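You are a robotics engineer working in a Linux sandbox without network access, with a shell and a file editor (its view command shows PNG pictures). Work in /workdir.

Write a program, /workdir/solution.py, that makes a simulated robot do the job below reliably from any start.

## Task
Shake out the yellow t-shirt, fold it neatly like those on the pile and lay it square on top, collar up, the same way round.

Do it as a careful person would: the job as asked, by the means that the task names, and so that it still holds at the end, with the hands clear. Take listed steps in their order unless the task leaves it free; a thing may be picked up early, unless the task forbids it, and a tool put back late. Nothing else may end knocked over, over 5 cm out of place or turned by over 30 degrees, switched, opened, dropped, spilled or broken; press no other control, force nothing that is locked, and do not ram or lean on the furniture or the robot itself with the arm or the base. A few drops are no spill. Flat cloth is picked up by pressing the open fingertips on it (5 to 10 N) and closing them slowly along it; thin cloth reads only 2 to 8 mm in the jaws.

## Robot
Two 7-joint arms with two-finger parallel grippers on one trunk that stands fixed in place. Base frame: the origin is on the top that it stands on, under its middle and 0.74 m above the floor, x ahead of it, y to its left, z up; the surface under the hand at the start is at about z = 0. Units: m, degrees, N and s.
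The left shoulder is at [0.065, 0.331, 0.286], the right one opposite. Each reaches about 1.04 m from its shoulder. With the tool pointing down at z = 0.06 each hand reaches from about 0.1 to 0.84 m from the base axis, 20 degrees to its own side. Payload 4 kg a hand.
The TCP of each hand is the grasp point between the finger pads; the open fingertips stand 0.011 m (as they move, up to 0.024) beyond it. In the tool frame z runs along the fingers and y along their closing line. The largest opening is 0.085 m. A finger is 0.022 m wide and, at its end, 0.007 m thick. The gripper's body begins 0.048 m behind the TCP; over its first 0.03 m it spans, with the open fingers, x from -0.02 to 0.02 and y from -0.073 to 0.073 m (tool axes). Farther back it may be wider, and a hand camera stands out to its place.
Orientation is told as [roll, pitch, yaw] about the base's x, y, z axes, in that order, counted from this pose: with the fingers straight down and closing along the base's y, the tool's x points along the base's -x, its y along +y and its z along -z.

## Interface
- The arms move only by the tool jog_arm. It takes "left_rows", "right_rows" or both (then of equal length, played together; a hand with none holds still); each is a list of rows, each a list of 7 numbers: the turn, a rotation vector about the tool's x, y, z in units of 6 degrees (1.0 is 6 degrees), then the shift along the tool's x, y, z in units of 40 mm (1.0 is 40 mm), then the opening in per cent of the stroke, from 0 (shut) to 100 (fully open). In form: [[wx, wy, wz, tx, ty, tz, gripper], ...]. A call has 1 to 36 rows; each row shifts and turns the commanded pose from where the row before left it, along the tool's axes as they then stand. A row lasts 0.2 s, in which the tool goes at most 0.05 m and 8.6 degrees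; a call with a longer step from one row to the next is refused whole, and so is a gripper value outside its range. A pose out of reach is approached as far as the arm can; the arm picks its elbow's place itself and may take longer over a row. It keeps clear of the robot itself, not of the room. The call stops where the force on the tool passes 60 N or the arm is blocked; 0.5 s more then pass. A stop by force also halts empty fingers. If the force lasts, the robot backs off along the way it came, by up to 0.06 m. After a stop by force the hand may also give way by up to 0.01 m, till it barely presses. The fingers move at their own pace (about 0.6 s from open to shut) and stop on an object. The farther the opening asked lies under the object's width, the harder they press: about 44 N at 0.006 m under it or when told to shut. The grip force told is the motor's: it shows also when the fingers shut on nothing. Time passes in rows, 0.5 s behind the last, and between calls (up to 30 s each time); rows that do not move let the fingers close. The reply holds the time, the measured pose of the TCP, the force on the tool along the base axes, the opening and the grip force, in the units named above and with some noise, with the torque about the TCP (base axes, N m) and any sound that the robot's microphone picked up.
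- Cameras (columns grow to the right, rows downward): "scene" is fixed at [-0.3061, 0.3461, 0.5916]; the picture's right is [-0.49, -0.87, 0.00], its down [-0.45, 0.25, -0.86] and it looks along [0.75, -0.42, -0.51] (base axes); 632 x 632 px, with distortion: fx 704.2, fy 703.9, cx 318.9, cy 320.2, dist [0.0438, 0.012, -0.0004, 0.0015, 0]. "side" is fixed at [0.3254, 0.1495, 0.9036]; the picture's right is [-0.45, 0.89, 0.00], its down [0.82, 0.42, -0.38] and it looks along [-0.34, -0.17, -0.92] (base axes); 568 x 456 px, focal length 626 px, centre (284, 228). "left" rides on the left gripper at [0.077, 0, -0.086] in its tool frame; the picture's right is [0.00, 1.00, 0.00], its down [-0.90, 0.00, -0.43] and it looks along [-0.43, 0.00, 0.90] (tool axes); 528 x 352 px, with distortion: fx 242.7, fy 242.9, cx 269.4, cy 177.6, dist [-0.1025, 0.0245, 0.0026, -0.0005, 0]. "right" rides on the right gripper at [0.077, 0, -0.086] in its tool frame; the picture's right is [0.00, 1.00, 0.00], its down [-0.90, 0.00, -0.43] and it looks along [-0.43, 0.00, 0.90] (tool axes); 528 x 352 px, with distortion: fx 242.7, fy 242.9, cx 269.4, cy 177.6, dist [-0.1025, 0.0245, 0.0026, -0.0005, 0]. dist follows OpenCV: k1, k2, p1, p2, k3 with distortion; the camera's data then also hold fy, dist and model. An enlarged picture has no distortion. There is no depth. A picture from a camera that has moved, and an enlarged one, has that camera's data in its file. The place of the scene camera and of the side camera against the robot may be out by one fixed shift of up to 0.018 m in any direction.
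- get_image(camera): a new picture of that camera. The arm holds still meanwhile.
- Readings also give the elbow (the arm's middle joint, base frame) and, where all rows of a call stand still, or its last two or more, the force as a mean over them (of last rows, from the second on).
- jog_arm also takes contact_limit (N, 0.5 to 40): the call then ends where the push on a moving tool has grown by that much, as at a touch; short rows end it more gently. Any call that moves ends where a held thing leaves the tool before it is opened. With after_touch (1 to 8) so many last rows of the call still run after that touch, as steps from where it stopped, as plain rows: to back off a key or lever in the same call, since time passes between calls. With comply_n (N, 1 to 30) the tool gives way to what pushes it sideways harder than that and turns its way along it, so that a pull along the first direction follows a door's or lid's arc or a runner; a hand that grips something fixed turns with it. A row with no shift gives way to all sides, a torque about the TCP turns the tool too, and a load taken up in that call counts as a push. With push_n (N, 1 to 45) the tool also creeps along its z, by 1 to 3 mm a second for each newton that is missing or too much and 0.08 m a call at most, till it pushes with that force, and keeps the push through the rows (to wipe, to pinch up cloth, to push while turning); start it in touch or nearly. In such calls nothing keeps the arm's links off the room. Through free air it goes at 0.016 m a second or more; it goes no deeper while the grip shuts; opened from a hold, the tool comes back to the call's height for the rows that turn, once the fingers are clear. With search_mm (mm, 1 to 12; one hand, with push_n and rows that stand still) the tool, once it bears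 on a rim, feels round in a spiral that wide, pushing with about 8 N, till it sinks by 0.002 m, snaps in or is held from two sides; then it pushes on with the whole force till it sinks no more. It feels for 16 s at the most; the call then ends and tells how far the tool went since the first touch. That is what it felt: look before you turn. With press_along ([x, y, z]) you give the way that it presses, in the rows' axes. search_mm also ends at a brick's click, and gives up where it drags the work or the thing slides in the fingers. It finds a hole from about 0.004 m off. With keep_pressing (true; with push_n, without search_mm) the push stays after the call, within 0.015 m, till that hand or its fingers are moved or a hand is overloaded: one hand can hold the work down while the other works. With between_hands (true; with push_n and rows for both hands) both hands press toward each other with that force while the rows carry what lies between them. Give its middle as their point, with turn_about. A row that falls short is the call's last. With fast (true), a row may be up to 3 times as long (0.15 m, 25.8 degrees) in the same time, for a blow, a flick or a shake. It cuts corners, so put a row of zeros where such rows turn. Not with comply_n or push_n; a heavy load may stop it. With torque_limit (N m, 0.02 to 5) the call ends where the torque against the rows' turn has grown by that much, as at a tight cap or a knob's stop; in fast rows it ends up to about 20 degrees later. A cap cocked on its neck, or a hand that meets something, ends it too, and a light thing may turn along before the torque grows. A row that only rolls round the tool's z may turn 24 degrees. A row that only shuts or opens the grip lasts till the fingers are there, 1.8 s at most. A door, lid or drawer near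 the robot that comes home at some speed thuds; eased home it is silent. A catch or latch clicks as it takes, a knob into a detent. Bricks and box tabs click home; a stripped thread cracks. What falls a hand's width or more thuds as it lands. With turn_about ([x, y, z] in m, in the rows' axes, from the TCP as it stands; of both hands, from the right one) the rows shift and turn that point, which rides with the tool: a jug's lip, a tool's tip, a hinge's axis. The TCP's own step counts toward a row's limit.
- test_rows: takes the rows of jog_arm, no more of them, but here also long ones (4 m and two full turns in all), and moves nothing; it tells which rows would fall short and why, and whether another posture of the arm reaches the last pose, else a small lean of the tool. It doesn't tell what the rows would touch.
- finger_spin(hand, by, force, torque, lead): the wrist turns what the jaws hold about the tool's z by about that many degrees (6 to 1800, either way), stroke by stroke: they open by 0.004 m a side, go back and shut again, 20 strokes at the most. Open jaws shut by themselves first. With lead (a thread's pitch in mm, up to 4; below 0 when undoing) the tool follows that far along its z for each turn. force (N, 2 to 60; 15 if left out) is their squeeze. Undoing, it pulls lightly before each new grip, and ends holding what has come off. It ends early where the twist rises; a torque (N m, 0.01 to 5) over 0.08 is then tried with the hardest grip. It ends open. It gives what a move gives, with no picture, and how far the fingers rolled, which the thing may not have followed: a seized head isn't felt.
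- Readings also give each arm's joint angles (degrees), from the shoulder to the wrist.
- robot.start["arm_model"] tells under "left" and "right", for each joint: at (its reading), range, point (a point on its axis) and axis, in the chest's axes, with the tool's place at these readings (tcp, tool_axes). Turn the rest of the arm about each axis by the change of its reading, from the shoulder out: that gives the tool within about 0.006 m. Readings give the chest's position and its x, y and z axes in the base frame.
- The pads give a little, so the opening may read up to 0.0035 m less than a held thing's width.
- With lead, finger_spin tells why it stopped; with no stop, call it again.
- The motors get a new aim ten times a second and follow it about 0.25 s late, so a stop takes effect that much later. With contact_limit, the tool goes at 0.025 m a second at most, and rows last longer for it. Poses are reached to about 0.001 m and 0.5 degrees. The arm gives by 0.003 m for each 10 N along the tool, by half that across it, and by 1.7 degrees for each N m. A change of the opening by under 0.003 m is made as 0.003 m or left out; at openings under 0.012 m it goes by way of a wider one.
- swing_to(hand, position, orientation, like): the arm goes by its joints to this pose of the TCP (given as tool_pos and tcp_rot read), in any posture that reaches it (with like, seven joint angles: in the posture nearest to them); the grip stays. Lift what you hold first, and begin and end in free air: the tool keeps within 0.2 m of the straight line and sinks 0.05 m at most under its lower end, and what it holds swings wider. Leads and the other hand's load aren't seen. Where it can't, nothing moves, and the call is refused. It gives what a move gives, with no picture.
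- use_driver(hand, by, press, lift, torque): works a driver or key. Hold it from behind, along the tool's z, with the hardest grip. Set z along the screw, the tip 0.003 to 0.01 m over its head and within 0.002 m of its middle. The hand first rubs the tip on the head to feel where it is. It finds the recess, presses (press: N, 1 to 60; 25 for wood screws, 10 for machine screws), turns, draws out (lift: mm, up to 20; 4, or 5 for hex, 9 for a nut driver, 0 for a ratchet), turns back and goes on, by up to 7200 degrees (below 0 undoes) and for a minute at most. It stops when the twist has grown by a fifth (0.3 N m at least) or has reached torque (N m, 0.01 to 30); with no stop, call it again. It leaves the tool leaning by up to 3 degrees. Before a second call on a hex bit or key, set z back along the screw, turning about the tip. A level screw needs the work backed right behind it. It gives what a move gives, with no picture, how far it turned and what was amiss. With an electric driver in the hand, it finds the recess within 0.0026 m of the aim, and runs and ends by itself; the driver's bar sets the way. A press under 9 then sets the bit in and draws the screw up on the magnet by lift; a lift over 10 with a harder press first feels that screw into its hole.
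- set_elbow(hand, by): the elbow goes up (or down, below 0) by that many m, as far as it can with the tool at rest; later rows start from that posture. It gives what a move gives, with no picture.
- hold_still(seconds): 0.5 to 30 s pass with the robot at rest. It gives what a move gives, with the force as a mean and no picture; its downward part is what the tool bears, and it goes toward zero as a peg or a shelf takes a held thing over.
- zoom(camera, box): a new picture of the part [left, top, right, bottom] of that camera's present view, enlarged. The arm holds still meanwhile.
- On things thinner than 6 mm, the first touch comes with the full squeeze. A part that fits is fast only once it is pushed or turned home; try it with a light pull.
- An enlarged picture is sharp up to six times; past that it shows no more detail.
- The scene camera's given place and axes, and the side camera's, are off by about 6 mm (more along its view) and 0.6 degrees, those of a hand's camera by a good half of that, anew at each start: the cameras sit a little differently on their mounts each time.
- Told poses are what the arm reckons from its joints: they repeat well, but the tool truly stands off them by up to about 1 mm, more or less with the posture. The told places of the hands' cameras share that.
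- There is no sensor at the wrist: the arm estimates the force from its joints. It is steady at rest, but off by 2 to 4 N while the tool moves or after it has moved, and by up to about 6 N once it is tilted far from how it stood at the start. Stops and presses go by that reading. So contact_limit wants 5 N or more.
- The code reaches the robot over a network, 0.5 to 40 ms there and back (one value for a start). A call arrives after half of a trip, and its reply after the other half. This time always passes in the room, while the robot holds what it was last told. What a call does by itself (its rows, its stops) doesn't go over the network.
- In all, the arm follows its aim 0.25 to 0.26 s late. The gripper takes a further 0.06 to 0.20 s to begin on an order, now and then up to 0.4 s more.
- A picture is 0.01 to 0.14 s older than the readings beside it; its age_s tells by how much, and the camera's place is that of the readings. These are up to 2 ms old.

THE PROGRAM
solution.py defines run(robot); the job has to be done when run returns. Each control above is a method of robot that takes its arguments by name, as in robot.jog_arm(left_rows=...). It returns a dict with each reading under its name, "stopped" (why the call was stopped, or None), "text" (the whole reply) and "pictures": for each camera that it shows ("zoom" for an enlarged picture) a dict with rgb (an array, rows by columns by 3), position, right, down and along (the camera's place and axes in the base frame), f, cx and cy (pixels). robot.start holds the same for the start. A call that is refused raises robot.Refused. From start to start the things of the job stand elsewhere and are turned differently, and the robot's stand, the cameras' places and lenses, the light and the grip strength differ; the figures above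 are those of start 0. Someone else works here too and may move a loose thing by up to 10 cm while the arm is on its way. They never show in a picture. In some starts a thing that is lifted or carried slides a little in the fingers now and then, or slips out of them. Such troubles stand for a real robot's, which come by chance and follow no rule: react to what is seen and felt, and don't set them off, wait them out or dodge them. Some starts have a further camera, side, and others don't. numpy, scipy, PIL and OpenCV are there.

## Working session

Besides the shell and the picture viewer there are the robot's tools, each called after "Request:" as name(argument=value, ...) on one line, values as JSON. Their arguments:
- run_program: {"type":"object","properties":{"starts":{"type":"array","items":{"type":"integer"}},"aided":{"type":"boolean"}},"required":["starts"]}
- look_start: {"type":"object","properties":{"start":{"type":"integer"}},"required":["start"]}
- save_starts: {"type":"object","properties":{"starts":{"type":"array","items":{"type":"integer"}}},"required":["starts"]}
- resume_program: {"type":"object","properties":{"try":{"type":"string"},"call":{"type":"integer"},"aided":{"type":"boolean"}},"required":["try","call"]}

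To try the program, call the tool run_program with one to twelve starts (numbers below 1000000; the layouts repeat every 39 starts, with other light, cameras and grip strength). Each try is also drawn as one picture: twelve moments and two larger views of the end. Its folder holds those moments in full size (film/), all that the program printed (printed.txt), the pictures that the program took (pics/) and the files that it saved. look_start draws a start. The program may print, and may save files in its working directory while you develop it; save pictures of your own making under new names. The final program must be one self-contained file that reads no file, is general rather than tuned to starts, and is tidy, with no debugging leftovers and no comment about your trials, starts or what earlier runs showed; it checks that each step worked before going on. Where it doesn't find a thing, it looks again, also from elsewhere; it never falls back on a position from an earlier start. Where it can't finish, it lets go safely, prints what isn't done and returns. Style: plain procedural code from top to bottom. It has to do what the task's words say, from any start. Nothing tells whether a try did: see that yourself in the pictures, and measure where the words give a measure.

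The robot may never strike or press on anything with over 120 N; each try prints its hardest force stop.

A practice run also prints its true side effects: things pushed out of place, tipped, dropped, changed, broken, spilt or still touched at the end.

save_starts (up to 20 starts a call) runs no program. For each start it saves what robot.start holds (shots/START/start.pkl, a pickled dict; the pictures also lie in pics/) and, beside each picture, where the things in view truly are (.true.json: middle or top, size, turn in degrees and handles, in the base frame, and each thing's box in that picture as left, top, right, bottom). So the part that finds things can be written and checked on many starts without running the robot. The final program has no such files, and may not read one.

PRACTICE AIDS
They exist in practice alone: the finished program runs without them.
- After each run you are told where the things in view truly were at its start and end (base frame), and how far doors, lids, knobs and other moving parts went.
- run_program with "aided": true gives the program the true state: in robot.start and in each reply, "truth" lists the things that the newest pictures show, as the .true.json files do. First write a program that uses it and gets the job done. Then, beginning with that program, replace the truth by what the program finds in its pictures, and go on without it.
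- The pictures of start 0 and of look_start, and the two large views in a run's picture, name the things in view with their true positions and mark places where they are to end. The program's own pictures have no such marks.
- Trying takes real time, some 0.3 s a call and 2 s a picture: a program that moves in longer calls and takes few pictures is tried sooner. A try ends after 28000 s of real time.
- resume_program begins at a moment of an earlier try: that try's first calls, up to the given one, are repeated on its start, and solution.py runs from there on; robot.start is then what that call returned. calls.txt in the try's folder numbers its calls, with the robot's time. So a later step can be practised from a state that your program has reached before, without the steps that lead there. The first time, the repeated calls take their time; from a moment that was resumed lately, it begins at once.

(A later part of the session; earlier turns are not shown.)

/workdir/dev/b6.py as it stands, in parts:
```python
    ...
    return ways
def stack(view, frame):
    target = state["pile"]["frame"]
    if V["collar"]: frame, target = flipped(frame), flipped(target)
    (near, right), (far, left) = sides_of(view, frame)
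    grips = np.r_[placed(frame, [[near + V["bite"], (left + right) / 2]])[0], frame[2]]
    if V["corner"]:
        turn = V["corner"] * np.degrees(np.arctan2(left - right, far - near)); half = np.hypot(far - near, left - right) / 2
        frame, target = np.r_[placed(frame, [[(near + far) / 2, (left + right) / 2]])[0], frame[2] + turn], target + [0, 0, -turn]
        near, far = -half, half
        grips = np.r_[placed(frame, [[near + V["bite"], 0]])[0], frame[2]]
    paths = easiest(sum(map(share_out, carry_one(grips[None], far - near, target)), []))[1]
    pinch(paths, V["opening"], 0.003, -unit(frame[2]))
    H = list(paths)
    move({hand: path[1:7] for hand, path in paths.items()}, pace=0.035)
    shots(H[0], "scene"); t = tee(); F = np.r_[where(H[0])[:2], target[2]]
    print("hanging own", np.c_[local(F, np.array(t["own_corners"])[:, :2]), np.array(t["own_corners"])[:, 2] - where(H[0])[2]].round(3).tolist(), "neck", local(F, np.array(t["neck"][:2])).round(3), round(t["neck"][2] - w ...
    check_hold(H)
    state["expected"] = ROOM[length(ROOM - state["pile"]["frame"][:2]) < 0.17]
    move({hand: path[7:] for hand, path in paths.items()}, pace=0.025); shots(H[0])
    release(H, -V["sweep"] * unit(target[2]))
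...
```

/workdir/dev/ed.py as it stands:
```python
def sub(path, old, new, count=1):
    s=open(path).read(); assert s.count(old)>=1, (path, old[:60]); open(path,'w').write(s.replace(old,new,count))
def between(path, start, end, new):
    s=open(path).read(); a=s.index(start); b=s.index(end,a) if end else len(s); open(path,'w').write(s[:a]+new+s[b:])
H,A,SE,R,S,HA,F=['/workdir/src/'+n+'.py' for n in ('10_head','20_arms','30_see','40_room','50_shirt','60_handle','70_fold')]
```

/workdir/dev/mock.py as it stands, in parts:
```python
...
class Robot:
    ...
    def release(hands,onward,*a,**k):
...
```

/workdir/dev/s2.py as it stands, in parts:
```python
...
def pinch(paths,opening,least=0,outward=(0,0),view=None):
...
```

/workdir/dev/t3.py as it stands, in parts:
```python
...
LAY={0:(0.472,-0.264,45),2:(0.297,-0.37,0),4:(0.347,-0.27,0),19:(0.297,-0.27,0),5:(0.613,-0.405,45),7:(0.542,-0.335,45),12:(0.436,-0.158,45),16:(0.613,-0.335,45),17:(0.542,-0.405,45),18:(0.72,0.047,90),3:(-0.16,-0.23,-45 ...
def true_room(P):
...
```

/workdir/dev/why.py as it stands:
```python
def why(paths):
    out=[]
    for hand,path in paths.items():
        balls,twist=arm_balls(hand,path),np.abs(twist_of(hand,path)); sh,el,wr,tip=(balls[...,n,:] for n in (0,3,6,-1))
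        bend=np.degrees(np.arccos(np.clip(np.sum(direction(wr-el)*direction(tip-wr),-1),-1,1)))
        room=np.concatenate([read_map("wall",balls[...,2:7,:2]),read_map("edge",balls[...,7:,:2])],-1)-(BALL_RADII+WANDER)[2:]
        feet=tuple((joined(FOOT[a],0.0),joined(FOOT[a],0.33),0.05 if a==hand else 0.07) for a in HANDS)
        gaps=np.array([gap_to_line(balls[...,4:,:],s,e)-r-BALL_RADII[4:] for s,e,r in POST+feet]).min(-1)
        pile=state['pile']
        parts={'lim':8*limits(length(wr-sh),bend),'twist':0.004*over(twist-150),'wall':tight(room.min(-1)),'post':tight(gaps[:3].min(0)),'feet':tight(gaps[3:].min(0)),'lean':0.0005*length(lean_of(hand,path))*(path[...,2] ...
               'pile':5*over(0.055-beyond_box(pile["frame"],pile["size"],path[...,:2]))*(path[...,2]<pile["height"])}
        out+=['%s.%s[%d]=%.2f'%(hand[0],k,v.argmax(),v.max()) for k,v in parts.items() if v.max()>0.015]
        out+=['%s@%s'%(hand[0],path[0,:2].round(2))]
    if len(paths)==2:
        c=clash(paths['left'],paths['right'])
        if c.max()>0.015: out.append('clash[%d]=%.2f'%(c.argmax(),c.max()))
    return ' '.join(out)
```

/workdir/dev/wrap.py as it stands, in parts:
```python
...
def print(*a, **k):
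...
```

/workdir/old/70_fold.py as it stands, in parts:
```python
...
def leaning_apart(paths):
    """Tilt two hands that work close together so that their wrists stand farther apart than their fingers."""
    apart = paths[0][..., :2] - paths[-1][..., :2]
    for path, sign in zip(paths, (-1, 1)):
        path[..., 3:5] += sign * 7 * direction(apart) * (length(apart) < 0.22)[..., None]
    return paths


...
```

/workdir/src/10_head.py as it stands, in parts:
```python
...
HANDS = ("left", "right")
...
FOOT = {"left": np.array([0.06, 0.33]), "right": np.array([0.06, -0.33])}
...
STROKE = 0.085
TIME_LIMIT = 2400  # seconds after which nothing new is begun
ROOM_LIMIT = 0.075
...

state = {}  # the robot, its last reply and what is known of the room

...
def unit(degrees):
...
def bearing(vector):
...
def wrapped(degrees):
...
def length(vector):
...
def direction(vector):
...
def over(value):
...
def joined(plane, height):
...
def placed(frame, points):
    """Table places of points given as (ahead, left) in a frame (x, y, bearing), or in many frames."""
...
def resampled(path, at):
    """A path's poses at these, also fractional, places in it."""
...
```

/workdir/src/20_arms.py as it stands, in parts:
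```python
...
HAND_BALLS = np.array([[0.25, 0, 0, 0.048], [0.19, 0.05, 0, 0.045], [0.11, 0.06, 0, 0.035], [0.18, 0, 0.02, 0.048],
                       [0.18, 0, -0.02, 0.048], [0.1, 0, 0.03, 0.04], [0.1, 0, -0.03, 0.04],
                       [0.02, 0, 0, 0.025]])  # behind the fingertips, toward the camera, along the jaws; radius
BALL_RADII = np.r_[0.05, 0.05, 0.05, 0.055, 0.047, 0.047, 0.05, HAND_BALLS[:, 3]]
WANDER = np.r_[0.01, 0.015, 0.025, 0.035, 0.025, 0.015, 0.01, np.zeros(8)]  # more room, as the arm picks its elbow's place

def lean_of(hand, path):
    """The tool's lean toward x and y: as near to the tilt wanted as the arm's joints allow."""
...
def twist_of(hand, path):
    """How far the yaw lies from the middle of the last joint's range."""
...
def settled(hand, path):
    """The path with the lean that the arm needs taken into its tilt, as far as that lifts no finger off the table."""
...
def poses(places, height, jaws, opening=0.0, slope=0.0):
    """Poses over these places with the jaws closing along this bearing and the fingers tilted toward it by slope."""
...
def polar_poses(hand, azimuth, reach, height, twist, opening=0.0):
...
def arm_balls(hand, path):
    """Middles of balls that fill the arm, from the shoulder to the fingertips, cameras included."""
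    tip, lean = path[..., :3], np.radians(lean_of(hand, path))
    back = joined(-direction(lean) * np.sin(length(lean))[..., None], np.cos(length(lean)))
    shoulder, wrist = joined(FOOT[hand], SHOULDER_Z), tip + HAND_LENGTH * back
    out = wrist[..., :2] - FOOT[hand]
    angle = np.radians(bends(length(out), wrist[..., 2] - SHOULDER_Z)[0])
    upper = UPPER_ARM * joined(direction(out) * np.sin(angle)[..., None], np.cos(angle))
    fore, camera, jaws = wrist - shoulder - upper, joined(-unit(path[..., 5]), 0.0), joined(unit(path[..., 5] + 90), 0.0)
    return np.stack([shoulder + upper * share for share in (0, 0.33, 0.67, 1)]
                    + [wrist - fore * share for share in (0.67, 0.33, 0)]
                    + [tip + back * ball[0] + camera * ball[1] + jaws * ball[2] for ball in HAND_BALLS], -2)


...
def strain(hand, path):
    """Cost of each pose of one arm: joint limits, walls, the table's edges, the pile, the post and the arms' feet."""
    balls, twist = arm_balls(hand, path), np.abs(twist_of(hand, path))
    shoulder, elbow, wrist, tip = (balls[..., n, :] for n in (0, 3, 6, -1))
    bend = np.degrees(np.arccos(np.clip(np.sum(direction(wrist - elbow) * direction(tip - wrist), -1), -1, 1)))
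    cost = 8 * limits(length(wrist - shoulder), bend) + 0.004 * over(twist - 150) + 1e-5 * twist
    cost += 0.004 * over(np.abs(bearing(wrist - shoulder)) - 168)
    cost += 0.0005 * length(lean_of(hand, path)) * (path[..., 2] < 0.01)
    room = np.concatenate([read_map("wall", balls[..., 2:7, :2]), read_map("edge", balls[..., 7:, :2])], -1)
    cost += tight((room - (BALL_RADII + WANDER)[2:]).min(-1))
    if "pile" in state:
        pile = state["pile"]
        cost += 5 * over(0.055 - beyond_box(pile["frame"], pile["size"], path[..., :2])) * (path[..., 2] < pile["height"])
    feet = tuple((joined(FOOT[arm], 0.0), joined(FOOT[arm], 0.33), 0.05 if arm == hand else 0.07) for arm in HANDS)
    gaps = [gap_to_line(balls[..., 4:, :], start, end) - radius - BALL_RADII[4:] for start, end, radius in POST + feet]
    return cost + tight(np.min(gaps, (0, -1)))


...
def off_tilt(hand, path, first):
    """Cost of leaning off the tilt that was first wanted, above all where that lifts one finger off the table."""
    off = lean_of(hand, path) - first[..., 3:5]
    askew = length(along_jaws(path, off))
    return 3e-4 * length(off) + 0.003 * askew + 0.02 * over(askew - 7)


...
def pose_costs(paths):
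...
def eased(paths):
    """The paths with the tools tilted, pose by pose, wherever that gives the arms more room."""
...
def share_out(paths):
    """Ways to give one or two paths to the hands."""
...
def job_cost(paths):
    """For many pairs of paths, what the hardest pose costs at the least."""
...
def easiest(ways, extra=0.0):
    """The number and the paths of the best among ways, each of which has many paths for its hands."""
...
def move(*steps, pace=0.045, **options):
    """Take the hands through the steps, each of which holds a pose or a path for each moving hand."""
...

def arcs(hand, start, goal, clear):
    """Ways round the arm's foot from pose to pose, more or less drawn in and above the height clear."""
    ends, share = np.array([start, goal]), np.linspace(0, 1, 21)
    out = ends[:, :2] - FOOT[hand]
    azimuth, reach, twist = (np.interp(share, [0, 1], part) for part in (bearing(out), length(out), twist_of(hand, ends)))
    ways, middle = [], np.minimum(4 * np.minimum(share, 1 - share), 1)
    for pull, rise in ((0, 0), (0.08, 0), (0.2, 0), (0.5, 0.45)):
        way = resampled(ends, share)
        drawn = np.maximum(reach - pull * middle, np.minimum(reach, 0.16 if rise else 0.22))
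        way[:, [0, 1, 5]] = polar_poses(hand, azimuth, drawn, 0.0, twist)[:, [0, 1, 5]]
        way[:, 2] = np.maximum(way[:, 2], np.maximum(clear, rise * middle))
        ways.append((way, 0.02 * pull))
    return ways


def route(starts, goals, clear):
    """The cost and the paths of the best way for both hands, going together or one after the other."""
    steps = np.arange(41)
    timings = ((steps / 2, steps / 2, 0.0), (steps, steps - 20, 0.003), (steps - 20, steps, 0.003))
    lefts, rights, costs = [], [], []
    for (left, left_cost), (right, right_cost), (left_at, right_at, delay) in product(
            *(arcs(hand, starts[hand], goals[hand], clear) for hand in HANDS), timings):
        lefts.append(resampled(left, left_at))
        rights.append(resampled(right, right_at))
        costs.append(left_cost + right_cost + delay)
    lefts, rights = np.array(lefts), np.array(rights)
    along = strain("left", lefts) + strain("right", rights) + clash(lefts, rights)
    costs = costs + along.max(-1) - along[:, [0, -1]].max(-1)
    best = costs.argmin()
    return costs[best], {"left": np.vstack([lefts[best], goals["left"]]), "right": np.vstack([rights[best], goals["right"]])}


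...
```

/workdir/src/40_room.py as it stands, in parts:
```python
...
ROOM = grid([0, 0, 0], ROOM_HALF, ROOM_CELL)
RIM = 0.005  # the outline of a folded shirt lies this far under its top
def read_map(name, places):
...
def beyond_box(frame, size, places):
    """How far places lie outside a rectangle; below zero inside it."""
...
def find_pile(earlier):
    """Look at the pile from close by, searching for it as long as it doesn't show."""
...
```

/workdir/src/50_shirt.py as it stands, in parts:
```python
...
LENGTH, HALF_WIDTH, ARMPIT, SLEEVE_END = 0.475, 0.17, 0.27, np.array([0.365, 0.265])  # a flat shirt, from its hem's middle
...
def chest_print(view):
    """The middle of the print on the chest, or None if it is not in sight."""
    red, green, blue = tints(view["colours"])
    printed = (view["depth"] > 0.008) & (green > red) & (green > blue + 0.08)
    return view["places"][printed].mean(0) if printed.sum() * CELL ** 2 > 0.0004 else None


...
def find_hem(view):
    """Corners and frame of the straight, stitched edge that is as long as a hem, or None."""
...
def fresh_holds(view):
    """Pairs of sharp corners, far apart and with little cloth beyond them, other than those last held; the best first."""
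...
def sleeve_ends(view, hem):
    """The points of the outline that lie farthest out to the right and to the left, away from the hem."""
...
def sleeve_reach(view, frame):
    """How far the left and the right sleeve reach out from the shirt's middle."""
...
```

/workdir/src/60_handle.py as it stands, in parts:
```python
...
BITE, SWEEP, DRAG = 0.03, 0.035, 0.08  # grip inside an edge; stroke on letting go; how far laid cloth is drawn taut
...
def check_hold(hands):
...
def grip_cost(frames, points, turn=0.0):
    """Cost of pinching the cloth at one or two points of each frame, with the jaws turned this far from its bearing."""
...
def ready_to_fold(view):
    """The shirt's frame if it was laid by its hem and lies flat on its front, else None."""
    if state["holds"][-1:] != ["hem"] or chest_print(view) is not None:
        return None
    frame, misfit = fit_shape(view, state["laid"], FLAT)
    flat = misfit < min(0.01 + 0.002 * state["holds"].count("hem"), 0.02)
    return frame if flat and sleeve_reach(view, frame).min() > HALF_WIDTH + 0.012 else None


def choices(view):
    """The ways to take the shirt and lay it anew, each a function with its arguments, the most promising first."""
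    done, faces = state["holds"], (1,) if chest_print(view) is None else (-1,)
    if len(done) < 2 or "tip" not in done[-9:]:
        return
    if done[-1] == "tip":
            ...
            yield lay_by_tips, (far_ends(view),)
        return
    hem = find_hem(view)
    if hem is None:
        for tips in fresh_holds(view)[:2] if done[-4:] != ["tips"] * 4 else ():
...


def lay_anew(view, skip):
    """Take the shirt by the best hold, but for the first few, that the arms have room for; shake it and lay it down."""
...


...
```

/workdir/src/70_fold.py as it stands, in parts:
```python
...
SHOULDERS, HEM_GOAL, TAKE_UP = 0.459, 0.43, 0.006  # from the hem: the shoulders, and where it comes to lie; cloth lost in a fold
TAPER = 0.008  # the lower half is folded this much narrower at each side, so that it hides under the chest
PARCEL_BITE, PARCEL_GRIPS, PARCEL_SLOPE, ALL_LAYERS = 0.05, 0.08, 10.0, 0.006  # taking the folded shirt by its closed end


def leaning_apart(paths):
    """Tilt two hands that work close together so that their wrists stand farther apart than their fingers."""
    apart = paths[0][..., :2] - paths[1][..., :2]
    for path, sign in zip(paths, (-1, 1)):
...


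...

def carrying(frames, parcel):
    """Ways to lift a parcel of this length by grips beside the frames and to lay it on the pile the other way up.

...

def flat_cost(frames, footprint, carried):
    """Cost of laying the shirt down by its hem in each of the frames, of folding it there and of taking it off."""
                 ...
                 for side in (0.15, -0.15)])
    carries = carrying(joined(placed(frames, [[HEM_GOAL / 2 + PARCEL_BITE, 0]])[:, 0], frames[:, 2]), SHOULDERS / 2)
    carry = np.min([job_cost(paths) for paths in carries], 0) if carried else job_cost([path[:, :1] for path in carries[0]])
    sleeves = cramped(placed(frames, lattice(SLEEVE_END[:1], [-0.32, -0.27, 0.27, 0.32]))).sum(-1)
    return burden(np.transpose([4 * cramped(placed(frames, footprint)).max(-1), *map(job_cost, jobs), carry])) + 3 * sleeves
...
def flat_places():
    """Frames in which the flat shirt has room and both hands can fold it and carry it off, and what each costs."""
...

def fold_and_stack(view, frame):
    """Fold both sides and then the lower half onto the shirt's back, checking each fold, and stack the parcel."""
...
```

```bash
cd /workdir; cp -r src old/src_030; python3 - <<'EOF'
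exec(open('/workdir/dev/ed.py').read())
between(H,'POST = ','state = {}','''POST = (([-0.015, 0, 0.0], [-0.015, 0, 0.08], 0.052), ([0.025, 0, 0.1], [-0.11, 0, 0.1], 0.035),  # the trunk's parts: ends and radius
        ([-0.005, 0, 0.1], [-0.128, 0, 0.64], 0.034), ([-0.128, 0, 0.64], [-0.1, 0, 0.85], 0.04))

''')
sub(A,'''    fore, camera, jaws = wrist - shoulder - upper, joined(-unit(path[..., 5]), 0.0), joined(unit(path[..., 5] + 90), 0.0)
''','''    fore, halfway = wrist - shoulder - upper, direction(back + [0, 0, 1])
    level = joined(unit(np.stack([path[..., 5] + 180, path[..., 5] + 90])), 0.0)
    camera, jaws = level - 2 * np.sum(level * halfway, -1, keepdims=True) * halfway
''')
sub(A,'''BALL_RADII = np.r_[0.05, 0.05, 0.05, 0.055, 0.047, 0.047, 0.05, HAND_BALLS[:, 3]]''','''BALL_RADII = np.r_[0.05, 0.05, 0.05, 0.055, 0.045, 0.042, 0.047, HAND_BALLS[:, 3]]''')
sub(A,'''WANDER = np.r_[0.01, 0.015, 0.025, 0.035, 0.025, 0.015, 0.01, np.zeros(8)]''','''WANDER = np.r_[0.01, 0.015, 0.025, 0.035, 0.027, 0.02, 0.013, np.zeros(8)]''')
between(A,'''    if "pile" in state:
        pile = state["pile"]
        cost += 5''','''    feet = tuple''','''    below = balls[..., 9:14, 2]
    if "pile" in state:
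        pile = state["pile"]
        beside = beyond_box(pile["frame"], pile["size"], balls[..., 9:, :2])
        cost += 5 * over(0.055 - beside[..., -1]) * (path[..., 2] < pile["height"])
        below = np.minimum(below, np.hypot(over(beside[..., :-1]), below - pile["height"]))
    cost += 5 * over(0.008 + BALL_RADII[9:14] - below).max(-1)
''')
sub(A,'''joint limits, walls, the table's edges, the pile''','''joint limits, walls, the table and its edges, the pile''')
sub(A,'return 3e-4 * length(off) + 0.003 * askew','return 6e-4 * length(off) + 0.0027 * askew')
sub(S,'> 0.0004 else None','> 0.00015 else None')
sub(HA,'''    return frame if flat and sleeve_reach(view, frame).min() > HALF_WIDTH + 0.012 else None''',
'''    sleeves_out = sleeve_reach(view, frame).min() > HALF_WIDTH + 0.012
    return frame if flat and (sleeves_out or state["holds"].count("hem") > 2) else None''')
between(HA,'''    hem = find_hem(view)
    if hem is None:''','''def lay_anew''','''    hem = find_hem(view) if view["area"] > 0.115 else None
    if hem is None:
        for tips in fresh_holds(view)[:2] if done[-4:] != ["tips"] * 4 else ():
            yield from ((lay_by_tips, (tips, faces)), (lay_by_tips, (tips,)))
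        return
    if done[-1] != "hem" and faces == (1,):
        yield lay_by_hem, hem
    yield lay_by_tips, (sleeve_ends(view, hem[1]), faces)
    yield lay_by_tips, (hem[0], faces, LENGTH - BITE)
    yield lay_by_tips, (hem[0], (1, -1), LENGTH - BITE)


''')
sub(F,'''PARCEL_BITE, PARCEL_GRIPS, PARCEL_SLOPE, ALL_LAYERS = 0.05, 0.08, 10.0, 0.006  # taking the folded shirt by its closed end
''','''PARCEL_SLOPE, ALL_LAYERS = 10.0, 0.005

# Ways to carry the folded shirt: the turn that makes its held end the near one, the grips across that end,
# and how far inside it the fingers are when they take it and when they leave it.
BY_CLOSED_END = {"turn": 0, "grips": (0.08, -0.08), "bite": 0.05, "inset": 0.033}
BY_COLLAR = {"turn": 180, "grips": (0.0,), "bite": 0.062, "inset": 0.063}
''')
sub(F,'''    apart = paths[0][..., :2] - paths[1][..., :2]''','''    apart = paths[0][..., :2] - paths[-1][..., :2]''')
between(F,'def carrying(','def flat_cost','''def carrying(frames, parcel, hold):
    """Ways to lift a parcel of this length, whose near end lies at the frames, and to lay it on the pile the other way up.

    It hangs beyond the pile and is drawn back over the edge, which keeps its free end stretched out.
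    """
    pile, arc, hang = state["pile"], np.radians([70, 50, 30, 0]), parcel - hold["bite"]
    top, edge, radius, goal = pile["height"] + RIM, pile["size"][0] / 2 + RIM, hang - 0.015, pile["frame"] + [0, 0, hold["turn"]]
    ahead = np.r_[edge + 0.05, edge + 0.04, edge - radius * np.cos(arc), hold["inset"] - parcel / 2]
    heights = np.r_[0, 0.08, hang, top + np.r_[[hang + 0.06] * 4, radius, np.maximum(radius * np.sin(arc), 0.03), 0.02]]
    lift, lay = placed(frames, np.add([[0, 0], [0.02, 0], [0.7 * hang, 0]], [hold["bite"], 0])), placed(goal, np.c_[ahead, 0 * ahead])
    share, aloft = np.r_[0, 0, 0, 0.25, 0.5, 0.75, np.ones(7)], np.r_[0, 0.5, np.ones(11)]
    between = lift[:, -1:] + share[3:6, None] * (lay[0] - lift[:, -1:])
    middles, ways = np.concatenate([lift, between, np.broadcast_to(lay, (len(frames), 7, 2))], 1), []
    for more in (0, 360, -360):
        jaws = frames[:, 2:] + share * (wrapped(goal[2] - frames[:, 2:] - 180) + more)
        across = (1 + 0.04 * aloft[:, None]) * unit(jaws + 90)
        ways.append(leaning_apart([poses(middles + grip * across, heights, jaws, 0.0, PARCEL_SLOPE * (1 - aloft)) for grip in hold["grips"]]))
    return ways


''')
sub(F,'''    carries = carrying(joined(placed(frames, [[HEM_GOAL / 2 + PARCEL_BITE, 0]])[:, 0], frames[:, 2]), SHOULDERS / 2)
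    carry = np.min([job_cost(paths) for paths in carries], 0) if carried else job_cost([path[:, :1] for path in carries[0]])
''','''    carries = carrying(joined(placed(frames, [[HEM_GOAL / 2, 0]])[:, 0], frames[:, 2]), SHOULDERS / 2, BY_CLOSED_END)
    carry = np.min([job_cost(paths) for paths in carries], 0) if carried else job_cost([path[:, :1] for path in carries[0]])
    carry = np.minimum(carry, ROOM_LIMIT + grip_cost(frames, [[SHOULDERS - BY_COLLAR["bite"], 0]]))
''')
between(F,'def stack(','def fold_and_stack','''def carry_plan(view, frame, hold):
    """The paths that take the parcel onto the pile; a single hand goes round its own foot."""
    frame = frame + [0, 0, hold["turn"]]
    (near, right), (far, left) = sides_of(view, frame)
    ways = carrying(np.r_[placed(frame, [[near, (left + right) / 2]])[0], frame[2]][None], far - near, hold)
    if len(hold["grips"]) == 2:
        paths = easiest(sum(map(share_out, ways), []))[1]
    else:
        paths = easiest([{hand: np.array([np.vstack([path[:3], arc[1:-1:2], path[6:]]) for ((path,),) in ways
                                          for arc, _ in arcs(hand, path[2], path[6], path[3, 2])])} for hand in HANDS])[1]
    try:
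        return easiest([{hand: evenly_rolled(hand, path)[None] for hand, path in paths.items()}])[1]
    except NoRoom:
        return paths


def evenly_rolled(hand, path):
    """The path with the sideways lean of its end all along, so that the fingers don't twist the cloth that they hold."""
    path, across = np.array(path), unit(path[:, 5])
    roll = np.sum(lean_of(hand, path) * across, -1)
    path[:, 3:5] = lean_of(hand, path) + (roll[-3:].mean() - roll)[:, None] * across
    return path


def stroke(lines, above, openings, jaws):
    """Draw the fingertips along the best of some lines in the pile's frame, this far above its top; the later are the worse."""
    pile = state["pile"]
    shares, heights = np.r_[0, np.linspace(0, 1, 5), 1], pile["height"] + RIM + above + np.r_[0.1, np.zeros(5), 0.08]
    paths = np.array([poses(placed(pile["frame"], start + shares[:, None] * np.subtract(end, start)), heights, pile["frame"][2] + turn,
                            np.interp(shares, [0, 1], openings)) for start, end in lines for turn in jaws])
    (hand, path), = easiest(share_out([paths]), 0.3 * np.repeat(np.arange(len(lines)), len(jaws)))[1].items()
    path[:, 2] += 0.00015 * length(lean_of(hand, path))
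    go_to({hand: path}, 0.2)
    move(*[{hand: pose} for pose in path], pace=0.025)


def smooth_out():
    """Brush back the corners that fell onto the chest while the parcel hung from one hand, and spread its closed end."""
    for side in (1, -1):
        stroke([([-0.04, -0.02 * side], [reach, 0.9 * reach * side]) for reach in (0.11, 0.09, 0.07)], 0.035, (0, 0), (0, 45, 90, 135))
    stroke([([at, 0], [at, 0]) for at in (-0.075, -0.055)], 0.012, (0, 80), (90,))


def stack(view, frame):
    """Carry the parcel onto the pile: by its closed end, or by its collar where only one hand gets there."""
    find_pile([])
    try:
        hold, paths = BY_CLOSED_END, carry_plan(view, frame, BY_CLOSED_END)
    except NoRoom:
        hold, paths = BY_COLLAR, carry_plan(view, frame, BY_COLLAR)
    pinch(paths, 85, ALL_LAYERS, -unit(frame[2] + hold["turn"]), view)
    move({hand: path[1:3] for hand, path in paths.items()}, {hand: path[3:-6] for hand, path in paths.items()}, pace=0.035)
    check_hold(paths)
    state["expected"] = ROOM[length(ROOM - state["pile"]["frame"][:2]) < 0.17]
    move({hand: path[-6:] for hand, path in paths.items()}, pace=0.025)
    release(paths, -0.002 * unit(state["pile"]["frame"][2] + hold["turn"]))
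    if hold is BY_COLLAR:
        smooth_out()


''')
sub(H,'TIME_LIMIT = 2400','TIME_LIMIT = 2000')
EOF
cat > dev/t13.py <<'EOF'
# carry and stroke plans on the true hard layouts
exec(open('/workdir/dev/t3.py').read().split("if __name__")[0]); exec(open('/workdir/dev/why.py').read())
LAY.update({22:(0.297,-0.42,0),9:(-0.16,-0.5,-45),23:(0.97,0.047,90),30:(0.82,0.047,90)})
state['holds']=[]; state['dice']=np.random.default_rng(0); np.set_printoptions(precision=2)
go_to=lambda paths,c=0:print('   stroke',why(paths),[(p[[1,-2]][:,[0,1,2]].ravel(),lean_of(h,p[[1,-2]]).round().ravel()) for h,p in paths.items()]); move=lambda *a,**k:0
sides_of=lambda v,f:np.array([[0.215,-0.105],[0.459,0.105]]) if abs(wrapped(f[2]-v[2]))<90 else np.array([[-0.459,-0.105],[-0.215,0.105]])
for s in map(int,sys.argv[1:]):
    true_room(LAY[s]); state['pile']['size']=np.array([0.232,0.208]); t=time.time(); frames,cost=flat_places(); print(s,'%.0f s'%(time.time()-t))
    way=frames[:,2]%360//30; best=sorted([np.flatnonzero(way==w)[cost[way==w].argmin()] for w in set(way)],key=lambda n:cost[n])[:3]
    for n in best:
        f=frames[n]; print('  frame',f,'%.2f'%cost[n])
        for hold in (BY_CLOSED_END,BY_COLLAR):
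            try: paths=carry_plan(f,f,hold)
            except NoRoom: print('    no room',len(hold['grips'])); continue
            print('   ',why(paths))
            for h,p in paths.items(): print('      roll',np.sum(lean_of(h,p)*unit(p[:,5]),-1).round().astype(int).tolist(),'pitch',np.sum(lean_of(h,p)*unit(p[:,5]+90),-1).round().astype(int).tolist())
            break
    if len(paths)==1 or s==23:
        try: smooth_out()
        except NoRoom: print('   no room to stroke')
EOF
sed -i 's/gaps\[:3\].min(0)/gaps[:4].min(0)/; s/gaps\[3:\].min(0)/gaps[4:].min(0)/' dev/why.py
(python3 dev/t13.py 3 9 18 > /tmp/a.txt 2>&1 & python3 dev/t13.py 27 23 30 > /tmp/b.txt 2>&1; wait); cat /tmp/a.txt /tmp/b.txt | cut -c1-230
```

```text
3 26 s
  frame [   0.47    0.32 -133.14] 2.59
    no room 2
    no room 1
  frame [   0.37    0.36 -109.06] 2.62
    no room 2
    no room 1
  frame [ 0.08  0.04 23.41] 3.33
    no room 2
    no room 1
Traceback (most recent call last):
  File "/workdir/dev/t13.py", line 18, in <module>
    if len(paths)==1 or s==23:
           ^^^^^
NameError: name 'paths' is not defined
27 28 s
  frame [  0.5   -0.2  132.61] 2.30
    no room 2
    l@[0.23 0.1 ]
      roll [5, 5, 5, 5, 5, 1, 1, 1, 0, 0, 1, 5, 5, 5, 5, 5, 5, 5, 8, 8] pitch [-7, -5, 0, 0, 0, -3, -3, -3, -3, -4, -2, 0, 0, 0, 0, 0, 0, -6, -3, -3]
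  frame [  0.38   0.22 -93.6 ] 2.30
    no room 2
    l@[ 0.35 -0.17]
      roll [5, 5, 5, 5, 5, 0, 0, -1, -1, -1, -1, 5, 5, 5, 5, 5, 5, 5, 8, 8] pitch [-10, -5, 0, 0, 0, 2, 2, 2, 1, 0, -1, 0, 0, 0, 0, 0, 0, -6, -3, -3]
  frame [  0.35   0.22 -89.08] 2.31
    no room 2
    l@[ 0.36 -0.18]
      roll [5, 5, 5, 5, 5, 0, -1, -1, -1, -1, -1, 5, 5, 5, 5, 5, 5, 5, 8, 8] pitch [-10, -5, 0, 0, 0, 2, 1, 2, 1, 0, -1, 0, 0, 0, 0, 0, 0, -6, -3, -3]
   stroke r@[-0.3 -0. ] [(array([-0.3 , -0.  ,  0.09, -0.18, -0.15,  0.09]), array([0., 0., 0., 0.]))]
   stroke r@[-0.26  0.  ] [(array([-0.26,  0.  ,  0.09, -0.38, -0.15,  0.09]), array([0., 0., 0., 0.]))]
   stroke l@[-0.28  0.03] [(array([-0.28,  0.03,  0.07, -0.28,  0.03,  0.07]), array([0., 0., 0., 0.]))]
23 27 s
  frame [   0.62    0.12 -152.64] 2.25
    no room 2
    l.lean[0]=0.02 l@[ 0.27 -0.06]
      roll [-34, -36, -40, -37, -40, -40, -40, -40, -40, -40, -40, -45, -53, -57, -53, -48, -45, -42, -40, -40] pitch [-10, -5, 0, 0, 0, 0, 0, 1, 3, 6, 10, 18, 29, 37, 34, 22, 16, 13, 10, 10]
  frame [ 0.23 -0.02  2.35] 2.25
    no room 2
    r.lean[0]=0.03 r@[ 0.63 -0.01]
      roll [-52, -52, -52, -52, -52, -52, -52, -52, -52, -52, -52, -52, -52, -52, -52, -52, -52, -52, -52, -53] pitch [-10, -5, 0, 0, 0, 1, 4, 6, 7, 5, 3, -2, -7, -11, -10, -16, -20, -22, -24, -26]
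  frame [ 0.21 -0.01 -3.84] 2.25
    no room 2
    r.lean[0]=0.03 r@[ 0.61 -0.03]
      roll [-52, -52, -52, -52, -52, -52, -52, -52, -52, -52, -52, -52, -52, -52, -52, -52, -52, -52, -52, -53] pitch [-10, -5, 0, 0, 0, 0, 3, 5, 5, 4, 2, -2, -8, -11, -10, -16, -20, -22, -24, -26]
   stroke r@[0.99 0.01] [(array([0.99, 0.01, 0.1 , 0.87, 0.16, 0.1 ]), array([50., 18., 37., 22.]))]
   stroke l@[0.95 0.01] [(array([0.95, 0.01, 0.1 , 1.07, 0.16, 0.1 ]), array([ 40., -15.,  64., -11.]))]
   stroke l@[ 0.97 -0.03] [(array([ 0.97, -0.03,  0.08,  0.97, -0.03,  0.08]), array([ 47., -18.,  47., -18.]))]
30 29 s
  frame [  0.44   0.25 -88.4 ] 0.70
    l@[ 0.53 -0.01] r@[ 0.37 -0.02]
      roll [-14, -17, -17, -17, -20, -21, -34, -30, -31, -29, -27, -26, -30] pitch [10, 5, 6, 16, 16, 15, 13, 12, 23, 24, 33, 34, 33]
      roll [-21, -24, -21, -18, -18, -18, -28, -25, -22, -17, -15, -15, -15] pitch [10, 5, 0, -6, -12, -17, -31, -28, -19, -18, -8, -6, -9]
  frame [  0.44   0.24 -90.36] 0.72
    l@[ 0.52 -0.02] r@[ 0.36 -0.02]
      roll [-14, -17, -17, -17, -20, -21, -34, -30, -31, -29, -27, -26, -30] pitch [10, 5, 6, 16, 16, 15, 11, 12, 23, 24, 33, 34, 33]
      roll [-21, -24, -21, -18, -21, -20, -27, -25, -22, -17, -15, -15, -15] pitch [10, 5, 0, -6, -9, -15, -34, -28, -19, -18, -8, -6, -9]
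  frame [  0.54  -0.12 141.4 ] 2.25
    no room 2
    l@[0.23 0.12]
      roll [-2, -15, -15, -15, -15, -15, -15, -15, -15, -15, -21, -27, -30, -29, -26, -23, -20, -17, -15, -15] pitch [-2, -5, 0, 0, 0, 0, 0, 0, -2, -2, 1, 10, 22, 29, 24, 15, 10, 6, 5, 4]
   stroke r@[0.84 0.01] [(array([0.84, 0.01, 0.1 , 0.72, 0.16, 0.1 ]), array([23., 10., 15., 11.]))]
   stroke r@[0.8  0.01] [(array([0.8 , 0.01, 0.1 , 0.92, 0.16, 0.1 ]), array([16.,  7., 46., 26.]))]
   stroke l@[ 0.82 -0.03] [(array([ 0.82, -0.03,  0.07,  0.82, -0.03,  0.07]), array([20., -9., 20., -9.]))]
```

```bash
cd /workdir; cat > dev/t14.py <<'EOF'
exec(open('/workdir/dev/t13.py').read().split("for s in map")[0])
ROOM_LIMIT=9
for s,f in ((3,[0.47,0.32,-133.14]),(3,[0.37,0.36,-109.]),(9,[0.47,0.22,-133.14])):
    true_room(LAY[s]); state['pile']['size']=np.array([0.232,0.208]); f=np.array(f); paths=carry_plan(f,f,BY_COLLAR); print(s,why(paths))
    for h,p in paths.items():
        print('  cost',pose_costs(paths)); print('  mid',pose_costs({h:resampled(p,np.arange(len(p)-1)+0.5)})); print('  az',bearing(p[:,:2]-FOOT[h]).round()); print('  r',length(p[:,:2]-FOOT[h])); print('  z',p[:,2]); print('  twist',twist_of(h,p).round())
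        print('  roll',np.sum(lean_of(h,p)*unit(p[:,5]),-1).round().astype(int).tolist(),'pitch',np.sum(lean_of(h,p)*unit(p[:,5]+90),-1).round().astype(int).tolist())
    smooth_out()
EOF
python3 dev/t14.py | cut -c1-230
```

```text
3 r@[0.2  0.03]
  cost [0.01 0.   0.   0.   0.   0.   0.   0.01 0.01 0.01 0.01 0.   0.   0.   0.   0.   0.   0.   0.   0.  ]
  mid [0.   0.   0.   0.   0.   0.   0.   0.01 0.01 0.38 0.   0.   0.   0.   0.   0.   0.   0.   0.  ]
  az [ 69.  68.  64.  68.  76.  84.  93. 101. 109. 118. 126. 135. 143. 147. 147. 151. 154. 158. 160. 162.]
  r [0.39 0.4  0.51 0.5  0.49 0.48 0.47 0.46 0.45 0.44 0.43 0.42 0.41 0.41 0.4  0.3  0.25 0.22 0.2  0.19]
  z [0.   0.08 0.18 0.3  0.3  0.3  0.3  0.3  0.3  0.3  0.3  0.3  0.3  0.3  0.23 0.22 0.19 0.14 0.09 0.08]
  twist [-112. -111. -107.  -97.  -79.  -61.  -42.  -24.   -5.   13.   32.   50.   69.   78.   78.   74.   71.   67.   65.   63.]
  roll [1, 1, 1, 1, 1, 1, 1, 1, 4, 4, 4, 4, 1, 1, 1, 1, 1, 1, 1, 1] pitch [-10, -5, 0, 0, 0, 0, 0, 0, -9, -24, 12, 6, 0, 0, 0, 0, 0, 0, -2, -6]
   stroke r@[-0.2  -0.22] [(array([-0.2 , -0.22,  0.09, -0.01, -0.24,  0.1 ]), array([  0.,   0.,  11., -14.]))]
   stroke l@[-0.17 -0.19] [(array([-0.17, -0.19,  0.1 , -0.15, -0.38,  0.09]), array([-6., 19., -2., -5.]))]
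   stroke r@[-0.21 -0.18] [(array([-0.21, -0.18,  0.07, -0.21, -0.18,  0.07]), array([0., 0., 0., 0.]))]
3 r.post[9]=0.18 r@[ 0.24 -0.02]
  cost [0.01 0.   0.   0.   0.   0.01 0.01 0.01 0.01 0.18 0.01 0.01 0.   0.   0.   0.   0.   0.   0.   0.  ]
  mid [0.   0.   0.   0.   0.   0.01 0.01 0.01 0.14 0.14 0.04 0.01 0.   0.   0.   0.   0.   0.   0.  ]
  az [ 60.  61.  63.  67.  76.  84.  92. 101. 109. 118. 126. 134. 143. 147. 147. 151. 154. 158. 160. 162.]
  r [0.36 0.38 0.49 0.44 0.36 0.27 0.26 0.25 0.24 0.24 0.23 0.3  0.37 0.41 0.4  0.3  0.25 0.22 0.2  0.19]
  z [0.   0.08 0.18 0.3  0.3  0.3  0.3  0.3  0.3  0.3  0.3  0.3  0.3  0.3  0.23 0.22 0.19 0.14 0.09 0.08]
  twist [ 101.  100.   98.   88.   68.   48.   28.    8.  -12.  -32.  -52.  -72.  -92. -102. -102. -106. -109. -113. -115. -117.]
  roll [-1, -1, -1, -1, -1, -1, -1, -1, -1, 5, -7, -7, -1, -1, -1, -1, -1, -1, -1, -1] pitch [10, 5, 0, 0, 0, 0, -3, -15, -24, 0, 12, 9, 0, 0, 0, 0, 0, 0, 2, 6]
   stroke r@[-0.2  -0.22] [(array([-0.2 , -0.22,  0.09, -0.01, -0.24,  0.1 ]), array([  0.,   0.,  11., -14.]))]
   stroke l@[-0.17 -0.19] [(array([-0.17, -0.19,  0.1 , -0.15, -0.38,  0.09]), array([-6., 19., -2., -5.]))]
   stroke r@[-0.21 -0.18] [(array([-0.21, -0.18,  0.07, -0.21, -0.18,  0.07]), array([0., 0., 0., 0.]))]
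9 r@[ 0.2  -0.07]
  cost [0.01 0.   0.   0.   0.   0.   0.   0.   0.   0.   0.   0.   0.   0.   0.   0.   0.   0.   0.   0.  ]
  mid [0. 0. 0. 0. 0. 0. 0. 0. 0. 0. 0. 0. 0. 0. 0. 0. 0. 0. 0.]
  az [  62.   61.   57.   46.   23.    0.  -23.  -46.  -69.  -92. -114. -137. -160. -172. -170. -155. -145. -137. -133. -130.]
  r [0.29 0.31 0.42 0.32 0.16 0.16 0.16 0.16 0.16 0.16 0.16 0.16 0.25 0.34 0.34 0.29 0.28 0.28 0.28 0.28]
  z [0.   0.08 0.18 0.3  0.3  0.45 0.45 0.45 0.45 0.45 0.45 0.3  0.3  0.3  0.23 0.22 0.19 0.14 0.09 0.08]
  twist [-105. -104. -101.  -94.  -80.  -66.  -52.  -39.  -25.  -11.    2.   16.   30.   37.   35.   20.   10.    2.   -2.   -5.]
  roll [-1, 0, 0, 0, 0, 0, 0, 0, -1, -1, -1, 0, 0, 3, 0, 0, 0, 0, 0, 0] pitch [-8, -5, 0, 0, 0, -1, -1, -1, -1, 0, 0, 0, 0, 3, 3, 0, 0, 0, 0, 0]
   stroke r@[-0.2  -0.49] [(array([-0.2 , -0.49,  0.09, -0.01, -0.51,  0.09]), array([0., 0., 1., 3.]))]
   stroke r@[-0.17 -0.46] [(array([-0.17, -0.46,  0.09, -0.15, -0.65,  0.09]), array([0., 0., 0., 0.]))]
   stroke r@[-0.21 -0.45] [(array([-0.21, -0.45,  0.07, -0.21, -0.45,  0.07]), array([0., 0., 0., 0.]))]
```

```bash
cd /workdir; python3 - <<'EOF'
exec(open('/workdir/dev/ed.py').read())
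sub(F,'''        paths = easiest([{hand: np.array([np.vstack([path[:3], arc[1:-1:2], path[6:]]) for ((path,),) in ways
                                          for arc, _ in arcs(hand, path[2], path[6], path[3, 2])])} for hand in HANDS])[1]
''','''        paths = easiest([{hand: np.array([np.vstack([path[:3], arc[1:], path[7:]]) for arc in arcs(hand, path[2], path[6], path[3, 2])])}
                         for ((path,),) in ways for hand in HANDS], 0.3 * PULLS)[1]
''')
sub(A,'''def arcs(hand''','''PULLS = np.array([0, 0.08, 0.2, 0.5])


def arcs(hand''')
sub(A,'''    for pull, rise in ((0, 0), (0.08, 0), (0.2, 0), (0.5, 0.45)):''','''    for pull, rise in zip(PULLS, (0, 0, 0, 0.45)):''')
sub(A,'''ways.append((way, 0.02 * pull))''','''ways.append(way)''')
sub(A,'''            *(arcs(hand, starts[hand], goals[hand], clear) for hand in HANDS), timings):''','''            *(zip(arcs(hand, starts[hand], goals[hand], clear), 0.02 * PULLS) for hand in HANDS), timings):''')
EOF
sed -i 's/^ROOM_LIMIT=9//' dev/t14.py; python3 dev/t14.py | cut -c1-200 | grep -v "stroke\|twist\|  z\|mid"
```

```text
Traceback (most recent call last):
  File "/workdir/dev/t14.py", line 4, in <module>
    true_room(LAY[s]); state['pile']['size']=np.array([0.232,0.208]); f=np.array(f); paths=carry_plan(f,f,BY_COLLAR); print(s,why(paths))
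                                                                                           ~~~~~~~~~~^^^^^^^^^^^^^^^
  File "/workdir/src/70_fold.py", line 131, in carry_plan
    paths = easiest([{hand: np.array([np.vstack([path[:3], arc[1:], path[7:]]) for arc in arcs(hand, path[2], path[6], path[3, 2])])}
            ~~~~~~~^^^^^^^^^^^^^^^^^^^^^^^^^^^^^^^^^^^^^^^^^^^^^^^^^^^^^^^^^^^^^^^^^^^^^^^^^^^^^^^^^^^^^^^^^^^^^^^^^^^^^^^^^^^^^^^^^^
  File "/workdir/src/20_arms.py", line 221, in easiest
    raise NoRoom("the arms have no room for the next step")
NoRoom: the arms have no room for the next step
```

```bash
cd /workdir; cat > dev/t15.py <<'EOF'
exec(open('/workdir/dev/t13.py').read().split("for s in map")[0])
true_room(LAY[3]); state['pile']['size']=np.array([0.232,0.208])
print(read_map('wall',FOOT['right']))
for z in (0.25,0.3,0.35,0.45):
  for r in (0.16,0.18,0.2,0.22,0.24):
    az=np.arange(90,141,5.)
    out=[]
    for tw in (0,90,-90):
        p=polar_poses('right',az,r+0*az,z,tw); out.append(why(eased({'right':settled('right',p)})).split(' r@')[0])
    print(z,r,out)
EOF
python3 dev/t15.py | cut -c1-200
```

```text
0.1597258300203048
0.25 0.16 ['r@[ 0.06 -0.17]', 'r@[ 0.06 -0.17]', 'r@[ 0.06 -0.17]']
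0.25 0.18 ['r.post[6]=0.03', 'r@[ 0.06 -0.15]', 'r@[ 0.06 -0.15]']
0.25 0.2 ['r@[ 0.06 -0.13]', 'r@[ 0.06 -0.13]', 'r@[ 0.06 -0.13]']
0.25 0.22 ['r.post[5]=0.14', 'r@[ 0.06 -0.11]', 'r@[ 0.06 -0.11]']
0.25 0.24 ['r@[ 0.06 -0.09]', 'r.post[4]=0.10', 'r.post[4]=0.10']
0.3 0.16 ['r@[ 0.06 -0.17]', 'r@[ 0.06 -0.17]', 'r@[ 0.06 -0.17]']
0.3 0.18 ['r.post[6]=0.06', 'r@[ 0.06 -0.15]', 'r@[ 0.06 -0.15]']
0.3 0.2 ['r@[ 0.06 -0.13]', 'r@[ 0.06 -0.13]', 'r@[ 0.06 -0.13]']
0.3 0.22 ['r@[ 0.06 -0.11]', 'r.post[5]=0.02', 'r.post[5]=0.02']
0.3 0.24 ['r.post[5]=0.22', 'r.post[5]=0.10', 'r.post[5]=0.10']
0.35 0.16 ['r.wall[6]=0.03', 'r@[ 0.06 -0.17]', 'r@[ 0.06 -0.17]']
0.35 0.18 ['r@[ 0.06 -0.15]', 'r@[ 0.06 -0.15]', 'r@[ 0.06 -0.15]']
0.35 0.2 ['r@[ 0.06 -0.13]', 'r@[ 0.06 -0.13]', 'r@[ 0.06 -0.13]']
0.35 0.22 ['r@[ 0.06 -0.11]', 'r.wall[5]=0.03', 'r.wall[5]=0.03']
0.35 0.24 ['r.wall[6]=0.03 r.post[6]=0.17', 'r.wall[6]=0.03 r.post[6]=0.04', 'r.wall[6]=0.03 r.post[6]=0.04']
0.45 0.16 ['r.lim[6]=0.02 r.wall[8]=0.46', 'r.lim[6]=0.02 r.wall[8]=0.46', 'r.lim[6]=0.02 r.wall[8]=0.46']
0.45 0.18 ['r.wall[9]=0.39', 'r.wall[9]=0.39', 'r.wall[9]=0.39']
0.45 0.2 ['r.wall[6]=0.25', 'r.wall[6]=0.25', 'r.wall[6]=0.25']
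0.45 0.22 ['r.wall[7]=0.14 r.post[6]=0.04', 'r.wall[7]=0.14', 'r.wall[7]=0.14']
0.45 0.24 ['r.wall[6]=0.03', 'r.wall[9]=0.03 r.post[5]=0.02', 'r.wall[9]=0.03 r.post[5]=0.02']
```

```bash
cd /workdir; python3 - <<'EOF'
exec(open('/workdir/dev/ed.py').read())
sub(A,'PULLS = np.array([0, 0.08, 0.2, 0.5])','PULLS = np.array([0, 0.08, 0.2, 0.36, 0.55])  # how far an arm may draw in on its way')
sub(A,'zip(PULLS, (0, 0, 0, 0.45))','zip(PULLS, (0, 0, 0, 0, 0.45))')
sub(A,'np.minimum(reach, 0.16 if rise else 0.22)','np.minimum(reach, 0.25 - 0.16 * pull)')
EOF
python3 dev/t14.py | cut -c1-200 | grep -v "stroke\|twist\|  z\|mid"
```

```text
3 r.post[14]=0.04 r@[0.2  0.03]
  cost [0.01 0.   0.   0.   0.   0.   0.01 0.01 0.01 0.01 0.01 0.01 0.01 0.01 0.05 0.01 0.01 0.01 0.01 0.01 0.01 0.01 0.   0.   0.   0.   0.   0.   0.  ]
  az [ 69.  68.  64.  68.  72.  76.  80.  84.  89.  93.  97. 101. 105. 109. 114. 118. 122. 126. 130. 135. 139. 143. 147. 147. 151. 154. 158. 160. 162.]
  r [0.39 0.4  0.51 0.43 0.35 0.28 0.2  0.19 0.19 0.19 0.19 0.19 0.19 0.19 0.19 0.19 0.19 0.19 0.19 0.21 0.27 0.34 0.41 0.4  0.3  0.25 0.22 0.2  0.19]
  roll [-1, -1, -1, -1, -1, -1, -1, -1, -1, -1, 2, 5, 11, 14, 2, -4, -1, -1, -4, -1, -4, -1, -1, -1, -1, -1, -1, -1, -1] pitch [10, 5, 0, 0, 0, 0, -6, -9, -12, -15, -15, -12, -9, -3, 15, 18, 15, 15, 1Traceback (most recent call last):
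  File "/workdir/dev/t14.py", line 4, in <module>
    true_room(LAY[s]); state['pile']['size']=np.array([0.232,0.208]); f=np.array(f); paths=carry_plan(f,f,BY_COLLAR); print(s,why(paths))
                                                                                           ~~~~~~~~~~^^^^^^^^^^^^^^^
  File "/workdir/src/70_fold.py", line 131, in carry_plan
    paths = easiest([{hand: np.array([np.vstack([path[:3], arc[1:], path[7:]]) for arc in arcs(hand, path[2], path[6], path[3, 2])])}
            ~~~~~~~^^^^^^^^^^^^^^^^^^^^^^^^^^^^^^^^^^^^^^^^^^^^^^^^^^^^^^^^^^^^^^^^^^^^^^^^^^^^^^^^^^^^^^^^^^^^^^^^^^^^^^^^^^^^^^^^^^
                     for ((path,),) in ways for hand in HANDS], 0.3 * PULLS)[1]
                     ^^^^^^^^^^^^^^^^^^^^^^^^^^^^^^^^^^^^^^^^^^^^^^^^^^^^^^^
  File "/workdir/src/20_arms.py", line 221, in easiest
    raise NoRoom("the arms have no room for the next step")
NoRoom: the arms have no room for the next step
```

```bash
cd /workdir; sed -i 's/0.2, 0.36, 0.55\]/0.2, 0.5, 0.55]/' src/20_arms.py; sed -i 's/(9,\[0.47,0.22,-133.14\])/(3,[0.08,0.04,23.4]),(3,[0.0,0.1,30.]),(9,[0.47,0.22,-133.14]),(9,[0.08,-0.04,23.4])/' dev/t14.py; python3 dev/t14.py | cut -c1-200 | grep -v "stroke\|twist\|  z\|mid\|roll\|az"
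```

```text
3 r@[0.2  0.03]
  cost [0.01 0.   0.   0.   0.   0.01 0.01 0.01 0.01 0.01 0.01 0.01 0.01 0.01 0.01 0.01 0.01 0.01 0.01 0.01 0.01 0.   0.   0.   0.   0.   0.   0.   0.  ]
  r [0.39 0.4  0.51 0.4  0.3  0.19 0.17 0.17 0.17 0.17 0.17 0.17 0.17 0.17 0.17 0.17 0.17 0.17 0.17 0.17 0.22 0.31 0.41 0.4  0.3  0.25 0.22 0.2  0.19]
3 r@[ 0.24 -0.02]
  cost [0.01 0.   0.   0.   0.   0.01 0.01 0.01 0.01 0.01 0.01 0.01 0.01 0.01 0.01 0.01 0.01 0.01 0.01 0.01 0.01 0.   0.   0.   0.   0.   0.   0.   0.  ]
  r [0.36 0.38 0.49 0.38 0.28 0.18 0.17 0.17 0.17 0.17 0.17 0.17 0.17 0.17 0.17 0.17 0.17 0.17 0.17 0.17 0.21 0.31 0.41 0.4  0.3  0.25 0.22 0.2  0.19]Traceback (most recent call last):
  File "/workdir/dev/t14.py", line 4, in <module>
    true_room(LAY[s]); state['pile']['size']=np.array([0.232,0.208]); f=np.array(f); paths=carry_plan(f,f,BY_COLLAR); print(s,why(paths))
                                                                                           ~~~~~~~~~~^^^^^^^^^^^^^^^
  File "/workdir/src/70_fold.py", line 131, in carry_plan
    paths = easiest([{hand: np.array([np.vstack([path[:3], arc[1:], path[7:]]) for arc in arcs(hand, path[2], path[6], path[3, 2])])}
            ~~~~~~~^^^^^^^^^^^^^^^^^^^^^^^^^^^^^^^^^^^^^^^^^^^^^^^^^^^^^^^^^^^^^^^^^^^^^^^^^^^^^^^^^^^^^^^^^^^^^^^^^^^^^^^^^^^^^^^^^^
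                     for ((path,),) in ways for hand in HANDS], 0.3 * PULLS)[1]
                     ^^^^^^^^^^^^^^^^^^^^^^^^^^^^^^^^^^^^^^^^^^^^^^^^^^^^^^^
  File "/workdir/src/20_arms.py", line 221, in easiest
    raise NoRoom("the arms have no room for the next step")
NoRoom: the arms have no room for the next step
```

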